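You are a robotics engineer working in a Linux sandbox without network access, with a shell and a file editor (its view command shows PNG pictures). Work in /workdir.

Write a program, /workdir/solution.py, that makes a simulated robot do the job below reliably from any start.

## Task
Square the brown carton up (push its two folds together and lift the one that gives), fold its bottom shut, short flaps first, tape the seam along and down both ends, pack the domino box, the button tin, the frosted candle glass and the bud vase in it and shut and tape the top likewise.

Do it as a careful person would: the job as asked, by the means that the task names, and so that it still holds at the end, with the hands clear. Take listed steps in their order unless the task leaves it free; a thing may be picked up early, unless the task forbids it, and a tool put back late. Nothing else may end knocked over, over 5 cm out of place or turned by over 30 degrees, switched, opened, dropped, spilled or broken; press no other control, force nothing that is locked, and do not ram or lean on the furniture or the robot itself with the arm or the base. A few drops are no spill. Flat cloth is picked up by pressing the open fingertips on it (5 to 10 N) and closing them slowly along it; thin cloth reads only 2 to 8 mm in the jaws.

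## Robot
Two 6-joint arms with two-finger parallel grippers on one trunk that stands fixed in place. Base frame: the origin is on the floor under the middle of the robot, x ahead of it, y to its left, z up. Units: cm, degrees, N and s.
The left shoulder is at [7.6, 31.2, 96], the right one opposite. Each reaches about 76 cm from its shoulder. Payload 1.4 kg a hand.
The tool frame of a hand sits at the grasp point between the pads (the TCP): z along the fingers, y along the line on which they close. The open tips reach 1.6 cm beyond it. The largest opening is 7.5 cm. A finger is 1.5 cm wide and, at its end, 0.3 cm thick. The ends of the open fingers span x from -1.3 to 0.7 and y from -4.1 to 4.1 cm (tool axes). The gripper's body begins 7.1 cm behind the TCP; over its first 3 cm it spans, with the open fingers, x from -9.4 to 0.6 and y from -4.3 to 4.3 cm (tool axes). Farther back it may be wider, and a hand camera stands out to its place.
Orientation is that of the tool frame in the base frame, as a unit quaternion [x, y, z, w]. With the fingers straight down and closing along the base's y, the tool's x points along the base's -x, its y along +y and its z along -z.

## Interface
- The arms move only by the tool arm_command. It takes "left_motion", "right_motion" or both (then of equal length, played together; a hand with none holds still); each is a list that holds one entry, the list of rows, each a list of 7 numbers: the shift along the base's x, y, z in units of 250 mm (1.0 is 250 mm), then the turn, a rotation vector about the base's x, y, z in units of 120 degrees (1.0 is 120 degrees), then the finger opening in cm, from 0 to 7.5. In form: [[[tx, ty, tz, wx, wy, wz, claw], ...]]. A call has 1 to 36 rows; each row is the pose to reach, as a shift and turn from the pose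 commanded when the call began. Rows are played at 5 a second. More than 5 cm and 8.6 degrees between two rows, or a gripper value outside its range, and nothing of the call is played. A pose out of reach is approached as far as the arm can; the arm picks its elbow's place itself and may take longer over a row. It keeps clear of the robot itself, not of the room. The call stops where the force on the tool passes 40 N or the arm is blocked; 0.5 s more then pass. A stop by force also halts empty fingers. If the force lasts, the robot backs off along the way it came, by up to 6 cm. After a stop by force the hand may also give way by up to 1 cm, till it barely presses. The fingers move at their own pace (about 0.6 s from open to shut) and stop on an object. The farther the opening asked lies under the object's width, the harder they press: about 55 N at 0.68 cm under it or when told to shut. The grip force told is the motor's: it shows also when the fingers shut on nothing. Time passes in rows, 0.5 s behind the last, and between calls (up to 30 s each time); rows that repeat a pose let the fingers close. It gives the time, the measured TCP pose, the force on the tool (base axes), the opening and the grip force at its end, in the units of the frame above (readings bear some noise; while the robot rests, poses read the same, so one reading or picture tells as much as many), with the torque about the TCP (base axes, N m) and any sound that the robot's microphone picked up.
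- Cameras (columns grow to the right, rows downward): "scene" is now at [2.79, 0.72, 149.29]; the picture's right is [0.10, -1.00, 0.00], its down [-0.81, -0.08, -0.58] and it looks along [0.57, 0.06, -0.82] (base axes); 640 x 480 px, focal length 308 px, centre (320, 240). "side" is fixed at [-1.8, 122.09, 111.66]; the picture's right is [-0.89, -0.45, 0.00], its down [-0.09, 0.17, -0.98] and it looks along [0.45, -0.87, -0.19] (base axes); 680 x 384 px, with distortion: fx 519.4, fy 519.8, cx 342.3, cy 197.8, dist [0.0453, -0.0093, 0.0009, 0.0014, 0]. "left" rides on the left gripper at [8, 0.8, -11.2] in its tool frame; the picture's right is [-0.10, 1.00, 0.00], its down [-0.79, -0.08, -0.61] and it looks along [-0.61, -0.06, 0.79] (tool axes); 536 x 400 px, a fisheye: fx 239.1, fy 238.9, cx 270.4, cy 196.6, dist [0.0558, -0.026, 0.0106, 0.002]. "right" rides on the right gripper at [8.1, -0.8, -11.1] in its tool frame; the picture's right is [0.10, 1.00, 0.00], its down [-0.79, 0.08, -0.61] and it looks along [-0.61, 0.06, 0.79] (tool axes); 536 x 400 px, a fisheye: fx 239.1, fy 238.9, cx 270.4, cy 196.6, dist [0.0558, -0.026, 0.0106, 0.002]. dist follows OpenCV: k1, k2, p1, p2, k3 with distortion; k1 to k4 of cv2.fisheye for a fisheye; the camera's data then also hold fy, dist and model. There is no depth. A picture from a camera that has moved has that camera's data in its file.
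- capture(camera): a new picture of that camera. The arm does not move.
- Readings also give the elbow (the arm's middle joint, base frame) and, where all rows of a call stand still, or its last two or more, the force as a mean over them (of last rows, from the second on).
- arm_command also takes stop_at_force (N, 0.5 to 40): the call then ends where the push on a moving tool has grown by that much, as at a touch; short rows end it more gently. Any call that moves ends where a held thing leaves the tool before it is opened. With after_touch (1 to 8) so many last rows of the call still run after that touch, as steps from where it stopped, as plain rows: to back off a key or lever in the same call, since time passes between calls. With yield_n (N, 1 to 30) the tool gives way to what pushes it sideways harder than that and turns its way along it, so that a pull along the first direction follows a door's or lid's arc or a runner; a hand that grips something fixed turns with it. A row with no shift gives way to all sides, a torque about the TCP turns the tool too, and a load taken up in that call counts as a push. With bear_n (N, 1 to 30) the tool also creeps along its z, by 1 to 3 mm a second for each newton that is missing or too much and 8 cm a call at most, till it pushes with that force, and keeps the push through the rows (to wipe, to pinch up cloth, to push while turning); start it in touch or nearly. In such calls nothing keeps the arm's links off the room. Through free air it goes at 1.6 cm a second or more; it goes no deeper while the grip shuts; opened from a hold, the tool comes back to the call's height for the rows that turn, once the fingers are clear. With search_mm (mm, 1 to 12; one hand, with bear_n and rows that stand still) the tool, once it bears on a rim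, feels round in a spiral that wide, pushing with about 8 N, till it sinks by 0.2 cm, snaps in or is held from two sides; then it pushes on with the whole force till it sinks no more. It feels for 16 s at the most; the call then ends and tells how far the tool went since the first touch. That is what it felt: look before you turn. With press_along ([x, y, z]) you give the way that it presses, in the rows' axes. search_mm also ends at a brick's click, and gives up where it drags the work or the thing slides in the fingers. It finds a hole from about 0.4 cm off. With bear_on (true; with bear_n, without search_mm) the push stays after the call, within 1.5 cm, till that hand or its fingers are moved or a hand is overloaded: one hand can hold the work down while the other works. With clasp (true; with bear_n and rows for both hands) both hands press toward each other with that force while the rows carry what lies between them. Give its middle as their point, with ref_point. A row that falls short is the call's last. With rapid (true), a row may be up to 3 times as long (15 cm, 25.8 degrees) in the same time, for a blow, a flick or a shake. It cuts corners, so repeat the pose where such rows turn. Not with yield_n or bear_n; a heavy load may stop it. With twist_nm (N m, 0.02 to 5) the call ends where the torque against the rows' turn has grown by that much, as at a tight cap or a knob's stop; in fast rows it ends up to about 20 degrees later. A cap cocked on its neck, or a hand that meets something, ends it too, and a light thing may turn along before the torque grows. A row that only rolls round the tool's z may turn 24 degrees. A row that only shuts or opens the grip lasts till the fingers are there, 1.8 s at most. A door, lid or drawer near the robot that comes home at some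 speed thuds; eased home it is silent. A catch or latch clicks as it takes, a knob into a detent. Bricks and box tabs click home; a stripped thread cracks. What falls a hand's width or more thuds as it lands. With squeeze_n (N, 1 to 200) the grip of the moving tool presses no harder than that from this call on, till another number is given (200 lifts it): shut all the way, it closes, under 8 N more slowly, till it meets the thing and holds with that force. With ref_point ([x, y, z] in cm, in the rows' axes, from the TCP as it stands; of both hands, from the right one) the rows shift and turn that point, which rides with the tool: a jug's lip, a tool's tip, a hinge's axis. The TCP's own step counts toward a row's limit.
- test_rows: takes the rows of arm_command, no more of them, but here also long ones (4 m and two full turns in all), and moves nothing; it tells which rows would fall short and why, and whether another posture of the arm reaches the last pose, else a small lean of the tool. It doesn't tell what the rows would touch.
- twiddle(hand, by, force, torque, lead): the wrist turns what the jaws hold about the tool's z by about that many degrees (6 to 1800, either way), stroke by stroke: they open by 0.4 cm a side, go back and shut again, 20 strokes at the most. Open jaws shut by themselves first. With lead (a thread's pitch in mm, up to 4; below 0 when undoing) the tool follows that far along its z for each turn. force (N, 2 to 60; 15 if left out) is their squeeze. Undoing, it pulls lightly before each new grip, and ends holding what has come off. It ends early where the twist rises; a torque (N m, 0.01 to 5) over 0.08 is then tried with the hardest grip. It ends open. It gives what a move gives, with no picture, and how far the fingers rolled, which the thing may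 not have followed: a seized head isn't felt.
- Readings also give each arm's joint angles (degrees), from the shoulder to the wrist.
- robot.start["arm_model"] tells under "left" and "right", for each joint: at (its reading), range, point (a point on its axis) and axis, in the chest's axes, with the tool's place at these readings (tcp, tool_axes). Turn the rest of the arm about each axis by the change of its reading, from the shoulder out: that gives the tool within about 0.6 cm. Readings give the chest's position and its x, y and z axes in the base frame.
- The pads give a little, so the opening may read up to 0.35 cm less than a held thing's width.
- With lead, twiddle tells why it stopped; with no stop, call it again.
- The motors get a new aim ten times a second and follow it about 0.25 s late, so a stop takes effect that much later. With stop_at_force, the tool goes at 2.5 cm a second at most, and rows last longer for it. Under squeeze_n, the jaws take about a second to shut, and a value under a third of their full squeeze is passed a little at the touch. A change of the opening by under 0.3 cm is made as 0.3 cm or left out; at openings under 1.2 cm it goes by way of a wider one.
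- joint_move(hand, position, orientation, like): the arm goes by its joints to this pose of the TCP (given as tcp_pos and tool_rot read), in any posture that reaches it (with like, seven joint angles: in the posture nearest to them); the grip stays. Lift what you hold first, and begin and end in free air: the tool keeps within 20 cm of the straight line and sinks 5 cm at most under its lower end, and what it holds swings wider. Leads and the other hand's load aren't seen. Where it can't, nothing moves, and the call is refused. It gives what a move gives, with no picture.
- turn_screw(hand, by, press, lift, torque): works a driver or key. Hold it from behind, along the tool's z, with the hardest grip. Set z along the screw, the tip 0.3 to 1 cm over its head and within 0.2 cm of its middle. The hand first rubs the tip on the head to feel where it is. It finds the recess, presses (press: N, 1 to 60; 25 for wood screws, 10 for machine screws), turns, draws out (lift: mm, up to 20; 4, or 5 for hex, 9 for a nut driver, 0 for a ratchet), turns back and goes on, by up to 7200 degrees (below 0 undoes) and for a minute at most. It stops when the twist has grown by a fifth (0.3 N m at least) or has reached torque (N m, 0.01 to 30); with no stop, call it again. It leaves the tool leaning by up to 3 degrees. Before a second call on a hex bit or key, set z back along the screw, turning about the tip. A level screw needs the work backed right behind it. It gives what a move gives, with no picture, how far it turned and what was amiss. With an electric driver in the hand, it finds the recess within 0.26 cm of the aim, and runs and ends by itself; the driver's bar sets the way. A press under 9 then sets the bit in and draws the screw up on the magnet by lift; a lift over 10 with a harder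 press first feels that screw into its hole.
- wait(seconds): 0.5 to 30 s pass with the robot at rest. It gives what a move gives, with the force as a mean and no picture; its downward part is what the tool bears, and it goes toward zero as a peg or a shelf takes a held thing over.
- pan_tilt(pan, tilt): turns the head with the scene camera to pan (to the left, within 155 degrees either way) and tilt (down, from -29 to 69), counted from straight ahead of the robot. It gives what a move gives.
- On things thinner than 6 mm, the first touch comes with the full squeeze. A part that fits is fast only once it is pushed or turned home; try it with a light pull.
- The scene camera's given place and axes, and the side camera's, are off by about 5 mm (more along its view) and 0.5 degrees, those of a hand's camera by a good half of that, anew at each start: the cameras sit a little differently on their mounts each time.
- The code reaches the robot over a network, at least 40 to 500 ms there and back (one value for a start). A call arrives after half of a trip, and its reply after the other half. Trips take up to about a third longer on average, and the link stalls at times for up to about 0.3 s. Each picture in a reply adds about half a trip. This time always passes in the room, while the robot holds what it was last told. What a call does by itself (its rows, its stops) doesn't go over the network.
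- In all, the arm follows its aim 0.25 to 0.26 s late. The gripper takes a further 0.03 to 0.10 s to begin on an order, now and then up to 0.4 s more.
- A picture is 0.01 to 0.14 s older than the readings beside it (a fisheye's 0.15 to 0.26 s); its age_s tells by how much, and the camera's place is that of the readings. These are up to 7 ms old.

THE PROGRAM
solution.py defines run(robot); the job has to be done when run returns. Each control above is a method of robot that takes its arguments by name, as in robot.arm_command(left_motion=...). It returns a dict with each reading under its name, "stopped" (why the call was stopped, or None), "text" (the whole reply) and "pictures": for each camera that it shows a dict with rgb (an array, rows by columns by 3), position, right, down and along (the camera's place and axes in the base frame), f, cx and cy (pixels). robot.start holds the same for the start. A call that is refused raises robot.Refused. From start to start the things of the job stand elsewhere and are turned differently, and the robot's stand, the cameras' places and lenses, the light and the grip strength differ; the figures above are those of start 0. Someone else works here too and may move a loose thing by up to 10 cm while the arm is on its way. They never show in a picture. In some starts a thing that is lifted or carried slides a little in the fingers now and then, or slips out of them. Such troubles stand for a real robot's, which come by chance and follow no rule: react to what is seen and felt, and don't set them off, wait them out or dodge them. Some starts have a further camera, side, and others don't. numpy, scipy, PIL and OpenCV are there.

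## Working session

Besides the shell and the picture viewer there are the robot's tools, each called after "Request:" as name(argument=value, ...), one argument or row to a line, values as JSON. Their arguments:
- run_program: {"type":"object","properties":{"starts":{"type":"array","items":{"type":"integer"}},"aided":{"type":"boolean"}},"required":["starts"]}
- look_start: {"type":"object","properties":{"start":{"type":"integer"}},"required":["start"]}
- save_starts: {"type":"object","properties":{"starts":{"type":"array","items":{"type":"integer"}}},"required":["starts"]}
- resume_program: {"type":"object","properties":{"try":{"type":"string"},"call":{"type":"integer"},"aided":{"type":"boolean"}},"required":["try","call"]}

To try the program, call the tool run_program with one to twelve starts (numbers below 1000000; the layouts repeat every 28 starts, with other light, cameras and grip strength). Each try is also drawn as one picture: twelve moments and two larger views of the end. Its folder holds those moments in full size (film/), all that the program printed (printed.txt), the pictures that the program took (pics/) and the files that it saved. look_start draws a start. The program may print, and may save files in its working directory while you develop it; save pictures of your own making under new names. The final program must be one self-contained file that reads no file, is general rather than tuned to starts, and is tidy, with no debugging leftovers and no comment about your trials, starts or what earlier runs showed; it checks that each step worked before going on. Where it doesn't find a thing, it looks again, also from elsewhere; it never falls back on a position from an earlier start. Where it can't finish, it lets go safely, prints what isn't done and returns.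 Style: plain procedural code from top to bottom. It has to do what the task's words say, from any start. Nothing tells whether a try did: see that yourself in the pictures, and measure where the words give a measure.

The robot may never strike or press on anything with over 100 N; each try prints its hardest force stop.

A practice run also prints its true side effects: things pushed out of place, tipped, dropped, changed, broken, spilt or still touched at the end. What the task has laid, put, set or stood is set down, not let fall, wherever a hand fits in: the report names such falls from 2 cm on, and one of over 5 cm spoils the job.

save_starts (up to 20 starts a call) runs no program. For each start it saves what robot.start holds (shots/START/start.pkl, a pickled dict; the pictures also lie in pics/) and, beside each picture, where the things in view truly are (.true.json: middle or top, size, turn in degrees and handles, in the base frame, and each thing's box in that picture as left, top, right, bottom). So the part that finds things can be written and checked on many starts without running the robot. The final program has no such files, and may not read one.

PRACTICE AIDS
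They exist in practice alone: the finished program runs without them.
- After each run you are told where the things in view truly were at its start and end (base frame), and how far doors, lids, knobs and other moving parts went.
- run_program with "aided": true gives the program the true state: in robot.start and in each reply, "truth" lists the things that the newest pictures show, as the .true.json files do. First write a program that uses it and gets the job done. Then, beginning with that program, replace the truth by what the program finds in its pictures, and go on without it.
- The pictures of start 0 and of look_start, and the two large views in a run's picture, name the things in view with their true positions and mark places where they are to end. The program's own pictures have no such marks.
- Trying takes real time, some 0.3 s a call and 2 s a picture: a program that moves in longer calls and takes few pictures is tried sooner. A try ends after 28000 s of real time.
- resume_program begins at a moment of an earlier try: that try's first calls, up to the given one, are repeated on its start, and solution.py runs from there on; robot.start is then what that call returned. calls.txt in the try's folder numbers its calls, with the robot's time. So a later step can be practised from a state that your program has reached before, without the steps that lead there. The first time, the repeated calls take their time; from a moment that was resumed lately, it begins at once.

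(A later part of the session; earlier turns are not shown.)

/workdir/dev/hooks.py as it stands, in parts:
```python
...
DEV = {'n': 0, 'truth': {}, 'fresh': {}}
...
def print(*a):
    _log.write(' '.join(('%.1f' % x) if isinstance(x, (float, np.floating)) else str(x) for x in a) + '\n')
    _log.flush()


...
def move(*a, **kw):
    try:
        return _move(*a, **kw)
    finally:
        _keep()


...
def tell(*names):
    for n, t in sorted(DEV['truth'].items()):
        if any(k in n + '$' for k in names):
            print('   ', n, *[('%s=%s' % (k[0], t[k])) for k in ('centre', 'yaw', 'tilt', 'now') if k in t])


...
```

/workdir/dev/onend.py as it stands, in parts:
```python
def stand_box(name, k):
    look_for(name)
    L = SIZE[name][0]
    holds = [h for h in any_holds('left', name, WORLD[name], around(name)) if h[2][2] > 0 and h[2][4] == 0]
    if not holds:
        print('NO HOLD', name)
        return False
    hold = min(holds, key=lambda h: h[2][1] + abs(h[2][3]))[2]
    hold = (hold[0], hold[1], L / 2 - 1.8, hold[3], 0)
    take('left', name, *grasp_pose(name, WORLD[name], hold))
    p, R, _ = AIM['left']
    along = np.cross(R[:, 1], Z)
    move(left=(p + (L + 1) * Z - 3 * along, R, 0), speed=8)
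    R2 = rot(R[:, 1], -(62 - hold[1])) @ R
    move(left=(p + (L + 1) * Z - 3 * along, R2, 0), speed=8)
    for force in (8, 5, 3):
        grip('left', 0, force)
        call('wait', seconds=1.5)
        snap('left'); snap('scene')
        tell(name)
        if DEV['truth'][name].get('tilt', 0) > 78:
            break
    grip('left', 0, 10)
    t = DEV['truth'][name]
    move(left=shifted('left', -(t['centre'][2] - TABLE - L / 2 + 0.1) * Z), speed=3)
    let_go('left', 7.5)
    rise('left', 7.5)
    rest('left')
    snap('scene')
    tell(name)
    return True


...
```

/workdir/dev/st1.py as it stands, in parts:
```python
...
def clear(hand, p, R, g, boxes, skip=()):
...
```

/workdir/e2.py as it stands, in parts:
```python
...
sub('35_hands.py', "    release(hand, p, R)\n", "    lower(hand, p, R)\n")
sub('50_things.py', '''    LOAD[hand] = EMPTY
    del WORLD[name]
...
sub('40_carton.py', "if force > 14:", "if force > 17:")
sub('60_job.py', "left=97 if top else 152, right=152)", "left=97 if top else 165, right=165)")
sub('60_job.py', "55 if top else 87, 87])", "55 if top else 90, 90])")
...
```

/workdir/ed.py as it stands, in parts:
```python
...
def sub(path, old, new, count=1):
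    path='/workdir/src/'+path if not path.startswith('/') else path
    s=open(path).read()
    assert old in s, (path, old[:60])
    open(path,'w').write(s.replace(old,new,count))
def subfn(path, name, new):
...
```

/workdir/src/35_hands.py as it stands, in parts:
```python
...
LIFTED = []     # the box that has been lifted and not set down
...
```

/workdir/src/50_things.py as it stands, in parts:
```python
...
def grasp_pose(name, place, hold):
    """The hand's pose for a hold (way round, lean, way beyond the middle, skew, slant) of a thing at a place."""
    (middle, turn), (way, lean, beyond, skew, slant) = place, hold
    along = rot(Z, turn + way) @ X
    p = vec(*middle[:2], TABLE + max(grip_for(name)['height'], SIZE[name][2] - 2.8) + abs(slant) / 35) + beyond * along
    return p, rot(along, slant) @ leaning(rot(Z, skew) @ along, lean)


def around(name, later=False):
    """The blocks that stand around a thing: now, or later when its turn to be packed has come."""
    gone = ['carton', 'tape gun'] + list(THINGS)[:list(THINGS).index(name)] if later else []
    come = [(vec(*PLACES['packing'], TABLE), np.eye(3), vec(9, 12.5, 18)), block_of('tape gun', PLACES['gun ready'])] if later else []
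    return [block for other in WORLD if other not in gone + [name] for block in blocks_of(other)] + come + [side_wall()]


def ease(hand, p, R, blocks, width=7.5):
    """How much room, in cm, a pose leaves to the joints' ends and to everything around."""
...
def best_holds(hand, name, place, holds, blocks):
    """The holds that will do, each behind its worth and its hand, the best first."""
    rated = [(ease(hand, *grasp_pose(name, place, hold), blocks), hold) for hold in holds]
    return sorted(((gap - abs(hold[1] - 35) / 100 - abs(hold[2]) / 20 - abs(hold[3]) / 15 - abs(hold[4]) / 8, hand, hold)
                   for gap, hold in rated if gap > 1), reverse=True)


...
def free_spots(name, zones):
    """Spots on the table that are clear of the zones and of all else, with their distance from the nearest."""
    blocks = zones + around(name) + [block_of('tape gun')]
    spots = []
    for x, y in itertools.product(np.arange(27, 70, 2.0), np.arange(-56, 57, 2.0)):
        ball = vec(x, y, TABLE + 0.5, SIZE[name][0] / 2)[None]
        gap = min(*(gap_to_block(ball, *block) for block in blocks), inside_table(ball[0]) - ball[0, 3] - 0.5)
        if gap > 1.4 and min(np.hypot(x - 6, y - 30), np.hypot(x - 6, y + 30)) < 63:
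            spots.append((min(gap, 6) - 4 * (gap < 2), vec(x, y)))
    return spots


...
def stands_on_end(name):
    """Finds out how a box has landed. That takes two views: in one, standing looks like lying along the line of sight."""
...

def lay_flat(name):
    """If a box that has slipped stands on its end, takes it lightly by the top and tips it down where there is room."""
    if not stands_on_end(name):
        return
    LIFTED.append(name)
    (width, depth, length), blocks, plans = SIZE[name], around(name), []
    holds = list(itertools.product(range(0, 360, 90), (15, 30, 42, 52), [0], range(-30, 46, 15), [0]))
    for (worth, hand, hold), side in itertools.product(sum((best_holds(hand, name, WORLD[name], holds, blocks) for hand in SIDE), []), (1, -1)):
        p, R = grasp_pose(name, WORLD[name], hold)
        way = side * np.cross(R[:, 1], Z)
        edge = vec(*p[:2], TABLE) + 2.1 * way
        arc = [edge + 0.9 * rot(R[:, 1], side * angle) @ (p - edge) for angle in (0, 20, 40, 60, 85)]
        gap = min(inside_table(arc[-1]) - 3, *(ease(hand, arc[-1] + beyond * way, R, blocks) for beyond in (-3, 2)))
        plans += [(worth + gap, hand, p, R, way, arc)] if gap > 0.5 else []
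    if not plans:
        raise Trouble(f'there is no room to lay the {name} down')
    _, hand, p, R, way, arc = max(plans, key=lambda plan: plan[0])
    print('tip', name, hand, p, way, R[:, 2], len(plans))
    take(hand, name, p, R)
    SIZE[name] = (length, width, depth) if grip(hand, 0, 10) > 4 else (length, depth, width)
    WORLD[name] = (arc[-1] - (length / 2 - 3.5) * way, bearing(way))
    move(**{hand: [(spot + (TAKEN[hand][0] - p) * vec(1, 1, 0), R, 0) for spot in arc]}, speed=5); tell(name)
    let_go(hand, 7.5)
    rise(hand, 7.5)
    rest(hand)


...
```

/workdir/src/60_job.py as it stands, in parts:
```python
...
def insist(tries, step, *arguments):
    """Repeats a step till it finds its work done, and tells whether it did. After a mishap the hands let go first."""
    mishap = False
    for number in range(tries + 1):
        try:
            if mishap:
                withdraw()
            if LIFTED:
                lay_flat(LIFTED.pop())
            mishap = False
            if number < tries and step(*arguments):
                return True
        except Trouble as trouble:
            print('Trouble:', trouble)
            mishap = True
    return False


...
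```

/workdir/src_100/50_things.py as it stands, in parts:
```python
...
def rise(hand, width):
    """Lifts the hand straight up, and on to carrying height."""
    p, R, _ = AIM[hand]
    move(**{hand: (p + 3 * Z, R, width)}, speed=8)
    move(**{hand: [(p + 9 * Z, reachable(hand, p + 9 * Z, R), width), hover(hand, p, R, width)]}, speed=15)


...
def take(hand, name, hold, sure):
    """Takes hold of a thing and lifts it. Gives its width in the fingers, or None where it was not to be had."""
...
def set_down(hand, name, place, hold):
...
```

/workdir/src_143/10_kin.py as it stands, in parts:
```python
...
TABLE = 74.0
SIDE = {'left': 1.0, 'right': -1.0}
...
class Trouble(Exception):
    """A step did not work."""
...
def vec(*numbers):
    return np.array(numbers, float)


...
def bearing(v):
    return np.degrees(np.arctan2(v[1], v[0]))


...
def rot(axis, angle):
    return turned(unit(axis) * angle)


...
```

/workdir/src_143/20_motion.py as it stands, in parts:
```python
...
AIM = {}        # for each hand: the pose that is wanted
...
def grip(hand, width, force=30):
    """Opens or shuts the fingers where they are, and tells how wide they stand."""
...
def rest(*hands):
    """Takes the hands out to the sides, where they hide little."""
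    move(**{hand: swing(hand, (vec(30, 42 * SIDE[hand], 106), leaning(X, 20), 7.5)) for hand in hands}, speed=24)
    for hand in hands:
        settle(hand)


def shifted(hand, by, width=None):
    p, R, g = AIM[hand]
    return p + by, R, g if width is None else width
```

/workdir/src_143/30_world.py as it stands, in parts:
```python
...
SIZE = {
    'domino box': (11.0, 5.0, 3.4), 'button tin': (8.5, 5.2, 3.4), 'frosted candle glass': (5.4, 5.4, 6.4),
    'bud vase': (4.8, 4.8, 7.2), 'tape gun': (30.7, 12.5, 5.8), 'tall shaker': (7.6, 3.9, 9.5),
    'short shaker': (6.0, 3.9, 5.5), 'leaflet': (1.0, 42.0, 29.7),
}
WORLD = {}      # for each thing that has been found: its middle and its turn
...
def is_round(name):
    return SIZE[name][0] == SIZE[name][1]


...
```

```bash
cd /workdir && for s in 20 3 24 25; do echo == $s; grep -v "wait\|capture\|    look \|^#" runs/144_start$s/log.txt | sed -n '/MARK STAND/,$p' | cut -c1-150; done | head -230
```

```text
== 20
MARK STAND domino box 62 t=106
hand sees domino box 6.7 [-0.   0.1  0. ] -0.8 [ 0.   0.1 -0. ]
hand sees domino box 6.8 [0.  0.2 0. ] 0.0 [ 0.   0.2 -0. ]
width domino box 49.0
    domino box c=[56.6, 27.8, 75.7] y=-9.0 t=0
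    domino box c=[54.2, 27.9, 85.5] y=-8.0 t=34
    domino box c=[58.6, 27.2, 83.1] y=170.0 t=100
    domino box c=[59.5, 27.1, 79.5] y=172.0 t=90
MARK LAY domino box 89 t=158
stance domino box (11.0, 5.0, 3.4) 37.8 58.5 [63.8 25.8] 151.5 [63.8 29.2] 205.5 28.3
stance domino box (11.0, 3.4, 5.0) 32.6 50.6 [63.  25.3] 129.0 [63.2 29. ] 216.0 9.1
stance domino box (5.0, 3.4, 11.0) 62.2 54.9 [60.1 27.7] 79.5 [60.2 27.7] 78.8 115.1
    domino box c=[59.5, 27.1, 79.5] y=172.0 t=90
tip domino box left [60.1 27.7 82.2] [-1.   0.2 -0. ] [ 0.5 -0.1 -0.9] 14
hand sees domino box 6.8 [0. 0. 0.] -6.0 [0. 0. 0.]
hand sees domino box 7.0 [0.2 0.  0. ] -3.0 [0.1 0.  0.1]
width domino box 48.6
    domino box c=[59.4, 26.9, 79.5] y=-108.0 t=90
    domino box c=[55.5, 27.5, 79.6] y=175.0 t=92
MARK CHECK domino box 110 t=191
stance domino box (11.0, 5.0, 3.4) 46.3 53.7 [53.  24.8] 116.2 [53.8 30.4] 33.8 -13.1
stance domino box (11.0, 3.4, 5.0) 47.4 49.0 [53.8 24.2] 102.0 [53.4 30.2] 42.0 -23.8
stance domino box (5.0, 3.4, 11.0) 68.0 56.6 [50.6 28.7] 83.2 [50.8 28.8] 66.8 120.2
    domino box c=[50.2, 28.2, 79.5] y=-12.0 t=90
RESULT True (5.0, 3.4, 11.0)
MARK STAND button tin 116 t=199
NO HOLD button tin
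MARK LAY button tin 117 t=199
stance button tin (8.5, 5.2, 3.4) 67.7 63.6 [59.3 15.3] -3.0 [58.8 15.4] 0.0 121.1
stance button tin (8.5, 3.4, 5.2) 67.2 71.0 [58.6 16.1] 0.8 [57.2 15.3] -5.2 106.0
stance button tin (5.2, 3.4, 8.5) 35.1 47.3 [57.1 17.5] 12.8 [56.8 15.1] 36.8 33.9
    button tin c=[58.5, 14.8, 75.7] y=-2.0 t=0
MARK CHECK button tin 123 t=208
stance button tin (8.5, 5.2, 3.4) 67.2 63.1 [59.3 15.4] -5.2 [58.9 15.4] 2.2 122.3
stance button tin (8.5, 3.4, 5.2) 66.8 71.1 [58.7 16.2] 180.0 [57.3 15.3] 174.0 104.6
stance button tin (5.2, 3.4, 8.5) 34.1 49.7 [57.1 17.6] 10.5 [56.3 14.8] 22.5 25.5
    button tin c=[58.5, 14.8, 75.7] y=-2.0 t=0
RESULT False (8.5, 5.2, 3.4)
MARK STAND domino box 129 t=216
hand sees domino box 8.1 [0.  0.4 0. ] 18.0 [-0.   0.4  0.1]
either domino box (5.0, 3.4, 11.0) 8.1 8.2
Trouble in standing the domino box is not where it was
MARK LAY domino box 137 t=233
stance domino box (11.0, 5.0, 3.4) 46.8 52.6 [52.8 25.2] 115.5 [53.8 30.4] 36.0 -6.5
stance domino box (11.0, 3.4, 5.0) 47.2 49.3 [53.6 24.4] 102.0 [53.8 30.4] 42.0 -23.5
stance domino box (5.0, 3.4, 11.0) 68.0 58.2 [50.7 28.5] 82.5 [50.8 28.7] 62.2 121.8
    domino box c=[50.2, 28.2, 79.5] y=-12.0 t=90
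tip domino box left [50.7 28.5 82.2] [ 1.  -0.1  0. ] [ 0.5 -0.1 -0.9] 13
hand sees domino box 6.9 [0.1 0.4 0. ] -6.8 [0.1 0.4 0. ]
hand sees domino box 6.6 [0.  0.4 0. ] -15.0 [ 0.   0.4 -0. ]
width domino box 49.9
    domino box c=[50.2, 28.1, 79.5] y=-101.0 t=90
    domino box c=[61.3, 26.8, 79.1] y=-7.0 t=45
MARK CHECK domino box 158 t=266
stance domino box (11.0, 5.0, 3.4) 69.9 57.1 [59.6 27.5] 172.5 [59.8 27.5] 173.2 123.0
stance domino box (11.0, 3.4, 5.0) 60.0 55.4 [59.2 28. ] -3.0 [59.2 27.2] -12.0 99.4
stance domino box (5.0, 3.4, 11.0) 15.1 7.2 [56.  30.3] 181.5 [56.3 25.3] 161.2 -77.9
    domino box c=[59.0, 26.9, 75.7] y=-7.0 t=0
RESULT False (11.0, 5.0, 3.4)
MARK STAND button tin 164 t=273
NO HOLD button tin
MARK LAY button tin 165 t=273
stance button tin (8.5, 5.2, 3.4) 68.4 62.0 [59.3 15.4] -2.2 [58.7 15.4] 0.8 118.4
stance button tin (8.5, 3.4, 5.2) 67.4 70.4 [58.6 16.1] 0.8 [57.2 15.3] -5.2 105.6
stance button tin (5.2, 3.4, 8.5) 34.0 60.4 [57.1 17.4] 9.8 [56.8 14.8] 101.2 42.0
    button tin c=[58.5, 14.8, 75.7] y=-2.0 t=0
MARK CHECK button tin 171 t=282
stance button tin (8.5, 5.2, 3.4) 66.7 62.4 [59.3 15.4] -6.0 [58.7 15.4] 1.5 117.1
stance button tin (8.5, 3.4, 5.2) 66.5 70.3 [58.5 16.2] -0.8 [57.4 15.3] -6.0 108.4
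stance button tin (5.2, 3.4, 8.5) 34.5 61.6 [57.1 17.4] 9.0 [56.8 14.9] 102.8 45.8
    button tin c=[58.5, 14.8, 75.7] y=-2.0 t=0
RESULT False (8.5, 5.2, 3.4)
END 178 t=292
== 3
MARK STAND domino box 61 t=97
hand sees domino box 6.4 [0.  0.3 0. ] 0.8 [ 0.   0.3 -0. ]
hand sees domino box 6.4 [0.  0.3 0. ] 0.8 [ 0.   0.3 -0. ]
width domino box 52.5
    domino box c=[55.7, 20.5, 75.7] y=-172.0 t=0
Trouble in standing stopped in row 2 (left hand): the held thing left the tool; the commanded pose is now the measured one
MARK LAY domino box 83 t=150
stance domino box (11.0, 5.0, 3.4) 44.3 58.0 [59.5 27.6] 18.8 [59.9 27.2] 18.8 90.9
stance domino box (11.0, 3.4, 5.0) 42.7 36.4 [59.2 28. ] 201.0 [59.7 26.8] 191.2 53.1
stance domino box (5.0, 3.4, 11.0) 4.1 34.3 [54.3 31. ] 16.5 [56.4 25.6] 45.0 -77.4
    domino box c=[60.1, 26.9, 75.7] y=-161.0 t=0
MARK CHECK domino box 89 t=157
stance domino box (11.0, 5.0, 3.4) 44.5 58.1 [59.5 27.5] 18.0 [59.9 27.2] 18.8 92.6
stance domino box (11.0, 3.4, 5.0) 43.2 35.5 [59.1 27.9] 21.0 [59.4 26.7] 10.5 54.0
stance domino box (5.0, 3.4, 11.0) 3.5 51.2 [54.3 30.9] 15.0 [56.5 25.6] 111.8 -60.1
    domino box c=[60.1, 26.9, 75.7] y=-161.0 t=0
RESULT False (11.0, 5.0, 3.4)
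MARK STAND button tin 95 t=164
hand sees button tin 5.7 [ 0.  -0.1  0. ] 1.5 [-0.  -0.1 -0. ]
hand sees button tin 5.7 [ 0.  -0.1  0. ] 0.0 [-0.  -0.1 -0. ]
width button tin 51.6
    button tin c=[54.6, 32.5, 75.7] y=119.0 t=0
    button tin c=[55.3, 30.8, 83.0] y=106.0 t=56
    button tin c=[55.4, 30.8, 83.0] y=106.0 t=56
    button tin c=[55.4, 30.8, 83.0] y=106.0 t=56
    button tin c=[54.2, 32.0, 75.7] y=98.0 t=0
MARK LAY button tin 126 t=208
stance button tin (8.5, 5.2, 3.4) 67.9 67.9 [53.7 32.3] 103.5 [54.1 32. ] 97.5 125.8
stance button tin (8.5, 3.4, 5.2) 70.6 69.2 [53.  32.3] 98.2 [53.4 31.5] 99.8 121.8
stance button tin (5.2, 3.4, 8.5) 48.5 38.4 [52.5 33.8] 98.2 [51.7 31. ] 81.0 28.6
    button tin c=[54.2, 32.0, 75.7] y=98.0 t=0
MARK CHECK button tin 132 t=215
stance button tin (8.5, 5.2, 3.4) 68.7 68.3 [53.7 32.3] 102.0 [54.1 32.1] 98.2 128.1
stance button tin (8.5, 3.4, 5.2) 71.8 69.5 [53.  32.4] 99.8 [53.4 31.4] 100.5 119.8
stance button tin (5.2, 3.4, 8.5) 49.2 39.4 [52.5 33.7] 99.8 [51.7 30.9] 83.2 30.4
    button tin c=[54.2, 32.0, 75.7] y=98.0 t=0
RESULT False (8.5, 5.2, 3.4)
MARK STAND domino box 138 t=221
hand sees domino box 1.8 [1.6 0.7 0. ] -24.0 [1.4 0.8 0.4]
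either domino box (11.0, 5.0, 3.4) 5.7 5.3
Trouble in standing the domino box is not where it was
MARK LAY domino box 146 t=237
stance domino box (11.0, 5.0, 3.4) 43.4 57.9 [59.5 27.3] 22.5 [60.  26.8] 21.8 87.2
stance domino box (11.0, 3.4, 5.0) 41.4 25.7 [59.1 27.7] 202.5 [59.  26.5] 211.5 43.0
stance domino box (5.0, 3.4, 11.0) 16.3 -31.4 [52.9 31.3] 99.0 [50.5 29.7] 123.0 -72.8
    domino box c=[60.3, 26.5, 75.7] y=-157.0 t=0
MARK CHECK domino box 152 t=244
stance domino box (11.0, 5.0, 3.4) 44.4 57.8 [59.5 27.2] 21.8 [60.  26.8] 21.8 89.4
stance domino box (11.0, 3.4, 5.0) 41.9 30.2 [59.1 27.8] 22.5 [59.1 27. ] 19.5 56.1
stance domino box (5.0, 3.4, 11.0) 14.8 -37.4 [53.5 31. ] 16.5 [49.3 30.2] 35.2 -108.1
    domino box c=[60.3, 26.5, 75.7] y=-157.0 t=0
RESULT False (11.0, 5.0, 3.4)
MARK STAND button tin 159 t=252
hand sees button tin 6.2 [-0.3  0.2  0. ] -0.8 [-0.3  0.2  0.1]
hand sees button tin 6.3 [-0.3  0.4  0. ] -1.5 [-0.3  0.3  0.1]
width button tin 51.6
    button tin c=[54.3, 32.0, 75.7] y=97.0 t=0
    button tin c=[54.3, 30.9, 83.0] y=87.0 t=62
    button tin c=[54.3, 30.9, 83.0] y=88.0 t=62
    button tin c=[54.3, 30.9, 83.0] y=87.0 t=62
    button tin c=[53.2, 32.6, 75.7] y=102.0 t=0
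MARK LAY button tin 190 t=295
stance button tin (8.5, 5.2, 3.4) 67.2 65.4 [52.7 32.8] 105.0 [53. 33.] 102.0 125.3
stance button tin (8.5, 3.4, 5.2) 69.9 67.0 [52.1 32.9] 101.2 [52.3 32.5] 102.8 128.0
stance button tin (5.2, 3.4, 8.5) 51.1 35.0 [51.6 34.3] 99.0 [50.8 31.7] 81.0 31.7
    button tin c=[53.2, 32.6, 75.7] y=102.0 t=0
MARK CHECK button tin 196 t=302
stance button tin (8.5, 5.2, 3.4) 66.6 65.6 [52.7 32.9] 105.0 [53.  32.9] 102.0 126.1
stance button tin (8.5, 3.4, 5.2) 69.8 67.7 [52.  33.1] 100.5 [52.3 32.6] 102.8 125.8
stance button tin (5.2, 3.4, 8.5) 52.6 35.4 [51.5 34.3] 104.2 [50.7 31.5] 86.2 29.8
    button tin c=[53.2, 32.6, 75.7] y=102.0 t=0
RESULT False (8.5, 5.2, 3.4)
END 202 t=308
== 24
MARK STAND domino box 62 t=99
hand sees domino box 6.3 [-0.9  0.   0. ] -2.2 [-0.6  0.1 -0.4]
hand sees domino box 6.0 [-0.4  0.4  0. ] -0.8 [-0.3  0.4 -0.1]
width domino box 48.6
    domino box c=[59.4, 44.0, 75.7] y=19.0 t=0
    domino box c=[57.0, 43.5, 86.1] y=18.0 t=32
    domino box c=[59.7, 44.5, 84.0] y=4.0 t=88
    domino box c=[59.5, 44.4, 79.5] y=-160.0 t=90
MARK LAY domino box 89 t=147
stance domino box (11.0, 5.0, 3.4) 49.1 56.3 [64.6 42.9] 150.0 [62.9 46.9] 213.8 18.5
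stance domino box (11.0, 3.4, 5.0) 44.5 46.2 [64.1 43.3] 136.5 [62.5 46.5] 226.5 19.1
stance domino box (5.0, 3.4, 11.0) 68.9 53.7 [60.  44.9] 113.2 [59.5 44.3] 123.0 107.0
    domino box c=[59.5, 44.4, 79.5] y=-160.0 t=90
tip domino box left [60.  44.9 82.2] [ 0.9  0.4 -0. ] [ 0.7  0.3 -0.6] 29
hand sees domino box 6.1 [0.1 0.  0. ] -4.5 [ 0. -0.  0.]
hand sees domino box 6.1 [0. 0. 0.] -2.2 [0. 0. 0.]
width domino box 49.5
    domino box c=[59.5, 44.4, 79.5] y=179.0 t=90
    domino box c=[70.4, 48.4, 79.5] y=54.0 t=89
MARK CHECK domino box 110 t=179
stance domino box (11.0, 5.0, 3.4) 40.3 48.1 [73.1 47.1] -15.0 [71.6 50.2] 36.0 19.6
stance domino box (11.0, 3.4, 5.0) 57.1 52.0 [77.2 44.5] 132.8 [75.2 54.8] 69.0 -100.7
stance domino box (5.0, 3.4, 11.0) 68.7 53.6 [68.7 48.3] 93.8 [67.9 47.6] 122.2 101.0
    domino box c=[67.9, 47.6, 79.5] y=22.0 t=90
RESULT True (5.0, 3.4, 11.0)
MARK STAND button tin 116 t=187
hand sees button tin 6.6 [0.  0.3 0. ] 4.5 [-0.   0.3 -0.1]
hand sees button tin 6.7 [0.  0.2 0. ] 5.2 [-0.   0.2 -0.1]
width button tin 52.7
    button tin c=[53.4, 25.1, 75.7] y=-128.0 t=0
Trouble in standing stopped in row 6 (left hand): the held thing left the tool; the commanded pose is now the measured one
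MARK LAY button tin 135 t=224
stance button tin (8.5, 5.2, 3.4) 63.5 56.5 [52.1 26.5] 44.2 [51.9 26.3] 42.0 114.4
stance button tin (8.5, 3.4, 5.2) 64.2 58.4 [51.5 27.1] 224.2 [50.7 25.6] 227.2 88.7
stance button tin (5.2, 3.4, 8.5) 25.5 59.8 [50.4 28.7] 72.8 [49.8 25.1] 57.8 12.3
    button tin c=[51.6, 26.3, 75.7] y=-137.0 t=0
MARK CHECK button tin 142 t=232
stance button tin (8.5, 5.2, 3.4) 63.0 56.7 [52.1 26.5] 223.5 [52.1 26.3] 219.0 115.7
stance button tin (8.5, 3.4, 5.2) 64.2 56.5 [51.5 27.1] 43.5 [51.3 25.9] 48.0 96.4
stance button tin (5.2, 3.4, 8.5) 26.8 59.1 [50.5 28.5] 72.0 [49.7 25. ] 60.0 14.2
    button tin c=[51.6, 26.3, 75.7] y=-137.0 t=0
RESULT False (8.5, 5.2, 3.4)
MARK STAND domino box 149 t=240
NO HOLD domino box
MARK LAY domino box 150 t=240
stance domino box (11.0, 5.0, 3.4) 51.2 43.1 [72.9 47.5] -9.0 [72.1 50.7] 39.0 28.4
stance domino box (11.0, 3.4, 5.0) 44.4 42.6 [74.7 46. ] 141.0 [75.1 54.8] 69.0 -89.1
stance domino box (5.0, 3.4, 11.0) 69.0 52.9 [68.5 48.2] 114.8 [68.  47.8] 129.8 109.1
    domino box c=[67.9, 47.6, 79.5] y=22.0 t=90
tip domino box left [68.5 48.2 82.2] [-0.9 -0.4  0. ] [ 0.7  0.3 -0.6] 4
hand sees domino box 6.2 [0. 0. 0.] -1.5 [0. 0. 0.]
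hand sees domino box 6.2 [-0.2  0.   0. ] 1.5 [-0.1  0.  -0.1]
width domino box 48.6
    domino box c=[67.9, 47.7, 79.5] y=121.0 t=90
    domino box c=[63.0, 45.7, 79.7] y=-172.0 t=96
MARK CHECK domino box 172 t=274
stance domino box (11.0, 5.0, 3.4) 54.0 57.2 [64.2 42.6] 150.0 [62.6 46.6] 215.2 25.0
stance domino box (11.0, 3.4, 5.0) 51.5 44.5 [63.2 43. ] 142.5 [62.2 45.5] 214.5 42.1
stance domino box (5.0, 3.4, 11.0) 71.3 52.5 [59.5 44.6] 120.0 [59.1 43.9] 124.5 107.7
    domino box c=[59.1, 44.1, 79.5] y=21.0 t=90
RESULT True (5.0, 3.4, 11.0)
MARK STAND button tin 178 t=281
hand sees button tin 7.4 [0.2 0.4 0. ] 3.8 [0.2 0.4 0.1]
hand sees button tin 7.4 [0.4 0.7 0. ] 3.8 [0.3 0.6 0.2]
width button tin 51.2
    button tin c=[51.7, 26.1, 75.7] y=-139.0 t=0
    button tin c=[50.3, 25.4, 83.1] y=-138.0 t=61
    button tin c=[50.5, 25.5, 83.0] y=-141.0 t=65
    button tin c=[50.4, 25.5, 83.0] y=-141.0 t=65
    button tin c=[53.9, 28.1, 75.7] y=-143.0 t=0
MARK LAY button tin 209 t=320
stance button tin (8.5, 5.2, 3.4) 63.1 58.8 [54.3 28.2] 36.0 [54.3 28.2] 36.0 122.0
stance button tin (8.5, 3.4, 5.2) 63.5 57.9 [53.7 29. ] 34.5 [53.3 27.4] 40.5 88.4
stance button tin (5.2, 3.4, 8.5) 24.4 53.0 [52.3 30.4] 12.0 [52.5 27. ] 19.5 9.2
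    button tin c=[53.9, 28.1, 75.7] y=-143.0 t=0
MARK CHECK button tin 215 t=328
stance button tin (8.5, 5.2, 3.4) 62.3 59.7 [54.3 28.3] 37.5 [54.1 28.1] 34.5 116.3
stance button tin (8.5, 3.4, 5.2) 62.9 57.7 [53.9 28.9] 39.0 [53.1 27.3] 42.0 84.8
stance button tin (5.2, 3.4, 8.5) 24.7 52.1 [52.3 30.1] 187.5 [52.3 26.9] 198.0 12.8
    button tin c=[53.9, 28.1, 75.7] y=-143.0 t=0
RESULT False (8.5, 5.2, 3.4)
```

```bash
cd /workdir && for s in 20 24 25; do echo == $s; grep -v "wait\|capture\|    look " runs/144_start$s/log.txt | grep -A 13 "^tip" | grep -v "hand sees" | cut -c1-150; done
```

```text
== 20
tip domino box left [60.1 27.7 82.2] [-1.   0.2 -0. ] [ 0.5 -0.1 -0.9] 14
#96 t=171 | L [60.3 27.6 88.1] e[ 0.2 -0.1  0.1] r[ 0. -1.  0.] F[-0. -0. -0.] g7.46  
#99 t=173 | L [60.3 27.6 87.7] e[ 0.2 -0.1  0.2] r[ 0. -1.  0.] F[-0. -0. -0.] g7.46  
#102 t=176 | L [60.1 27.6 82.3] e[-0.1 -0.2 -0. ] r[0. 0. 0.] F[ 0. -0.  0.] g7.46  
#103 t=179 | L [60.5 27.6 82.3] e[ 0.3 -0.1  0. ] r[ 0. -1.  0.] F[-1. -0.  1.] g4.86  
width domino box 48.6
    domino box c=[59.4, 26.9, 79.5] y=-108.0 t=90
#104 t=180 | L [60.5 27.6 82.3] e[ 0.3 -0.1  0. ] r[ 0. -1.  0.] F[-1. -0.  1.] g4.93  
#105 t=183 | L [56.3 28.5 81.8] e[ 5.3 -0.9  5.3] r[ -2. -13.  -1.] F[-0.  1. -9.] g4.93  
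    domino box c=[55.5, 27.5, 79.6] y=175.0 t=92
#106 t=184 | L [52.2 29.  81.9] e[ 1.1 -0.4  0.4] r[-1. -3. -1.] F[-2.  1.  1.] g4.93  
#107 t=186 | L [51.3 29.1 81.7] e[ 0.3 -0.3  0.2] r[-0. -0. -1.] F[ 0.  1. -1.] g7.49  
--
tip domino box left [50.7 28.5 82.2] [ 1.  -0.1  0. ] [ 0.5 -0.1 -0.9] 13
#144 t=245 | L [50.7 28.4 88.1] e[ 0.  -0.1  0.1] r[-0. -0.  0.] F[ 0. -0. -0.] g7.49  
#147 t=248 | L [50.9 28.8 87.6] e[ 0.1 -0.   0.1] r[ 0. -0.  1.] F[-0. -0.  0.] g7.49  
#150 t=251 | L [50.6 28.9 82.1] e[-0.1  0.1 -0.1] r[0. 0. 0.] F[ 0. -0.  0.] g7.49  
#151 t=253 | L [50.9 28.9 82.1] e[ 0.2  0.1 -0. ] r[ 0. -0.  0.] F[-1. -0.  1.] g4.99  
width domino box 49.9
    domino box c=[50.2, 28.1, 79.5] y=-101.0 t=90
#152 t=254 | L [50.9 28.8 82.2] e[0.2 0.  0. ] r[ 0. -1.  0.] F[-1. -0.  1.] g5.06  
#153 t=258 | L [63.3 27.4 80. ] e[ 3.3 -0.1  3.5] r[-1. -8.  1.] F[-1.  0. -4.] g4.96  
    domino box c=[61.3, 26.8, 79.1] y=-7.0 t=45
#154 t=259 | L [60.7 27.6 79.6] e[ 0.8 -0.  -0.1] r[-0. -2.  1.] F[-2.  0.  2.] g4.96  
#155 t=260 | L [59.9 27.6 79.3] e[-0.1  0.  -0.4] r[-0.  1.  1.] F[-0. -0.  1.] g7.46  
== 24
tip domino box left [60.  44.9 82.2] [ 0.9  0.4 -0. ] [ 0.7  0.3 -0.6] 29
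#96 t=160 | L [59.9 44.7 87.9] e[-0.1 -0.2 -0.1] r[-0.  0.  0.] F[ 0.  0. -0.] g7.50  
#99 t=162 | L [60.2 44.8 87.7] e[ 0.1 -0.1  0.1] r[-0. -0.  0.] F[-0. -0. -0.] g7.50  
#102 t=165 | L [59.8 44.8 82. ] e[-0.2 -0.1 -0.2] r[-0.  0.  0.] F[ 0. -0.  0.] g7.50  
#103 t=167 | L [60.  44.9 82.2] e[ 0. -0. -0.] r[-0. -0.  0.] F[-1. -0.  0.] g4.95  
width domino box 49.5
    domino box c=[59.5, 44.4, 79.5] y=179.0 t=90
#104 t=168 | L [60.1 44.9 82.2] e[ 0.1 -0.  -0. ] r[-0. -1.  0.] F[-1. -0.  0.] g5.02  
#105 t=171 | L [70.9 49.1 82. ] e[2.4 0.6 5.5] r[ 3. -7. -0.] F[ 6.  2. -8.] g4.93  
    domino box c=[70.4, 48.4, 79.5] y=54.0 t=89
#106 t=172 | L [69.3 48.7 82.4] e[0.8 0.2 0.7] r[ 1. -2. -0.] F[-3. -1.  1.] g4.91  
#107 t=173 | L [68.7 48.6 81.9] e[0.2 0.  0.2] r[ 0. -0. -1.] F[-0. -0.  0.] g7.50  
--
tip domino box left [68.5 48.2 82.2] [-0.9 -0.4  0. ] [ 0.7  0.3 -0.6] 4
#158 t=254 | L [68.4 48.1 87.9] e[-0.1 -0.1 -0.1] r[-0.  0. -0.] F[ 0.  0. -0.] g7.48  
#161 t=257 | L [68.6 48.1 87.6] e[ 0.1 -0.1  0.1] r[ 0. -0. -0.] F[-0. -0. -0.] g7.48  
#164 t=260 | L [68.4 48.1 82.2] e[ 0.  -0.1  0.1] r[-0.  0. -0.] F[ 1.  0. -0.] g7.48  
#165 t=262 | L [68.5 48.1 82.2] e[ 0.1 -0.1  0. ] r[-0. -0.  0.] F[-0.  0.  0.] g4.86  
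width domino box 48.6
    domino box c=[67.9, 47.7, 79.5] y=121.0 t=90
#166 t=263 | L [68.6 48.3 82.3] e[0.1 0.  0.1] r[ 0. -0.  0.] F[-0. -0.  0.] g4.91  
#167 t=266 | L [63.5 46.1 82.1] e[3.4 1.7 5.6] r[  4. -11.   1.] F[-1. -2. -5.] g4.90  
    domino box c=[63.0, 45.7, 79.7] y=-172.0 t=96
#168 t=267 | L [60.5 44.7 82.2] e[0.5 0.4 0.4] r[ 1. -1.  1.] F[-2. -2.  1.] g4.90  
#169 t=268 | L [60.3 44.6 82. ] e[0.2 0.3 0.2] r[ 1. -0.  1.] F[-0. -1.  0.] g7.50  
== 25
tip domino box left [67.6 19.8 82.2] [-0.8 -0.6  0. ] [ 0.6  0.4 -0.6] 3
#92 t=151 | L [67.6 19.8 88.9] e[0.  0.  0.9] r[-0. -1. -0.] F[ 1.  0. -1.] g7.49  
#95 t=153 | L [67.8 19.8 88.6] e[ 0.2 -0.   1.1] r[-0. -1. -0.] F[ 1.  0. -2.] g7.49  
#98 t=156 | L [67.5 19.9 82.2] e[-0.1  0.1  0. ] r[ 0.  0. -0.] F[ 0. -0. -0.] g7.49  
#99 t=159 | L [67.6 19.7 82.2] e[ 0.  -0.1 -0. ] r[-0. -0. -0.] F[-0.  0.  0.] g3.38  
width domino box 33.8
    domino box c=[67.8, 20.2, 79.5] y=147.0 t=90
#100 t=160 | L [67.7 19.8 82.3] e[ 0.1 -0.   0.1] r[-0. -0. -0.] F[-1.  0.  0.] g3.42  
#101 t=163 | L [63.  16.  82.2] e[3.  1.5 5.7] r[ 3. -9.  4.] F[ 2. -3. -9.] g3.40  
    domino box c=[63.6, 17.3, 79.9] y=31.0 t=91
#102 t=165 | L [60.4 14.8 82.4] e[0.4 0.3 0.5] r[ 1. -2.  1.] F[-1. -1. -1.] g3.36  
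#103 t=166 | L [59.9 14.8 82.1] e[-0.   0.3  0.2] r[ 1. -0.  1.] F[ 0. -1. -1.] g7.49  
--
tip domino box left [60.  15.4 82.2] [ 0.8  0.6 -0. ] [ 0.6  0.5 -0.6] 6
#187 t=275 | L [60.  15.1 88.2] e[ 0.  -0.3  0.2] r[-0.  0. -0.] F[ 1.  0. -1.] g7.50  
#190 t=277 | L [60.1 15.1 87.6] e[-0.  -0.2 -0. ] r[ 0.  0. -0.] F[ 0.  0. -0.] g7.50  
#193 t=280 | L [59.9 15.1 82.3] e[-0.1 -0.3  0. ] r[ 0.  0. -0.] F[ 1.  0. -0.] g7.50  
#194 t=283 | L [60.  15.3 81.9] e[-0.  -0.1 -0.4] r[-0. -0. -0.] F[-1. -0.  1.] g3.37  
width domino box 33.7
    domino box c=[60.1, 15.8, 79.5] y=-57.0 t=91
#195 t=284 | L [60.  15.3 81.9] e[-0.  -0.1 -0.4] r[-0. -0. -0.] F[-1. -0.  1.] g3.41  
#196 t=287 | L [69.7 20.3 81.7] e[ 2.3 -0.7  5.2] r[ 0. -7.  0.] F[ 4.  1. -8.] g3.36  
    domino box c=[69.8, 20.7, 79.6] y=-53.0 t=94
#197 t=288 | L [68.2 20.9 82. ] e[ 0.8 -0.1  0.6] r[ 0. -2. -0.] F[-1. -0. -0.] g3.36  
#198 t=290 | L [67.5 21.  81.7] e[0.  0.  0.3] r[ 1.  1. -1.] F[ 1.  0. -1.] g7.49  
```

```bash
cd /workdir && cat > e_tmp.py <<'EOF'
from ed import *
subfn('50_things.py', 'lay_flat', '''def lay_flat(name):
    """Takes a box that stands on its end by the top, tilts it, and lays it down nearby, where it pivots in the fingers."""
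    (width, depth, length), blocks, middle = SIZE[name], around(name), WORLD[name][0]
    holds = list(itertools.product(range(0, 360, 90), [38 + 3 * length], [0], range(-30, 46, 15), [0]))
    found = [one for hand in SIDE for one in best_holds(hand, name, WORLD[name], holds, blocks)]
    spots = free_spots(name, [])
    if not (found and spots):
        raise Trouble(f'there is no way to lay the {name} down')
    _, hand, hold = max(found)
    take(hand, name, *grasp_pose(name, WORLD[name], hold))
    rise(hand, 0)
    SIZE[name] = (length, width, depth) if grip(hand, 0, 12) > 4 else (length, depth, width)
    plans = []
    for (_, spot), lean in itertools.product(spots, (5, 15, 25)):
        place = (spot, bearing(spot - vec(6, 30 * SIDE[hand])))
        low = grasp_pose(name, place, (0, lean, length / 2 - 2.8, 0, 0))
        plans.append((2 * min(ease(hand, *low, blocks), 1.5) - lean / 20 - np.linalg.norm(spot - middle) / 20, place, low))
    _, WORLD[name], low = max(plans, key=lambda plan: plan[0])
    print('tip', name, hand, hold, WORLD[name], low[1][:, 2], _)
    set_down(hand, *low); tell(name)
    rest(hand)
''')
sub('50_things.py', "ball = vec(x, y, TABLE + 0.5, SIZE[name][0] / 2)[None]", "ball = vec(x, y, TABLE + 0.5, (SIZE[name][0] if is_round(name) else max(SIZE[name])) / 2)[None]")
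sub('60_job.py', """            if LIFTED:
                lay_flat(LIFTED.pop())
""", """            if LIFTED and stands_on_end(LIFTED[0]):
                lay_flat(LIFTED[0])
            LIFTED.clear()
""")
EOF
python e_tmp.py
python - <<'EOF'
s=open('/workdir/dev/onend.py').read()
s=s.replace("for force in (8, 5, 3):","for force in (7, 5, 3, 2, 1.5):").replace("-(62 - hold[1])","-((62 if L > 10 else 66) - hold[1])").replace("L / 2 - 1.8, hold[3]","L / 2 - (1.8 if L > 10 else 1.3), hold[3]")
s=s.replace("""    t = DEV['truth'][name]
""","""    t = DEV['truth'][name]
    if t['tilt'] < 80:
        p, R, _ = AIM['left']
        move(left=(p + 2 * Z, rot(R[:, 1], -min(12, 90 - t['tilt'])) @ R, 0))
        move(left=shifted('left', -2 * Z))
""")
open('/workdir/dev/onend.py','w').write(s)
EOF
python build.py dev/onend.py && echo ok
```

```text
ok
```

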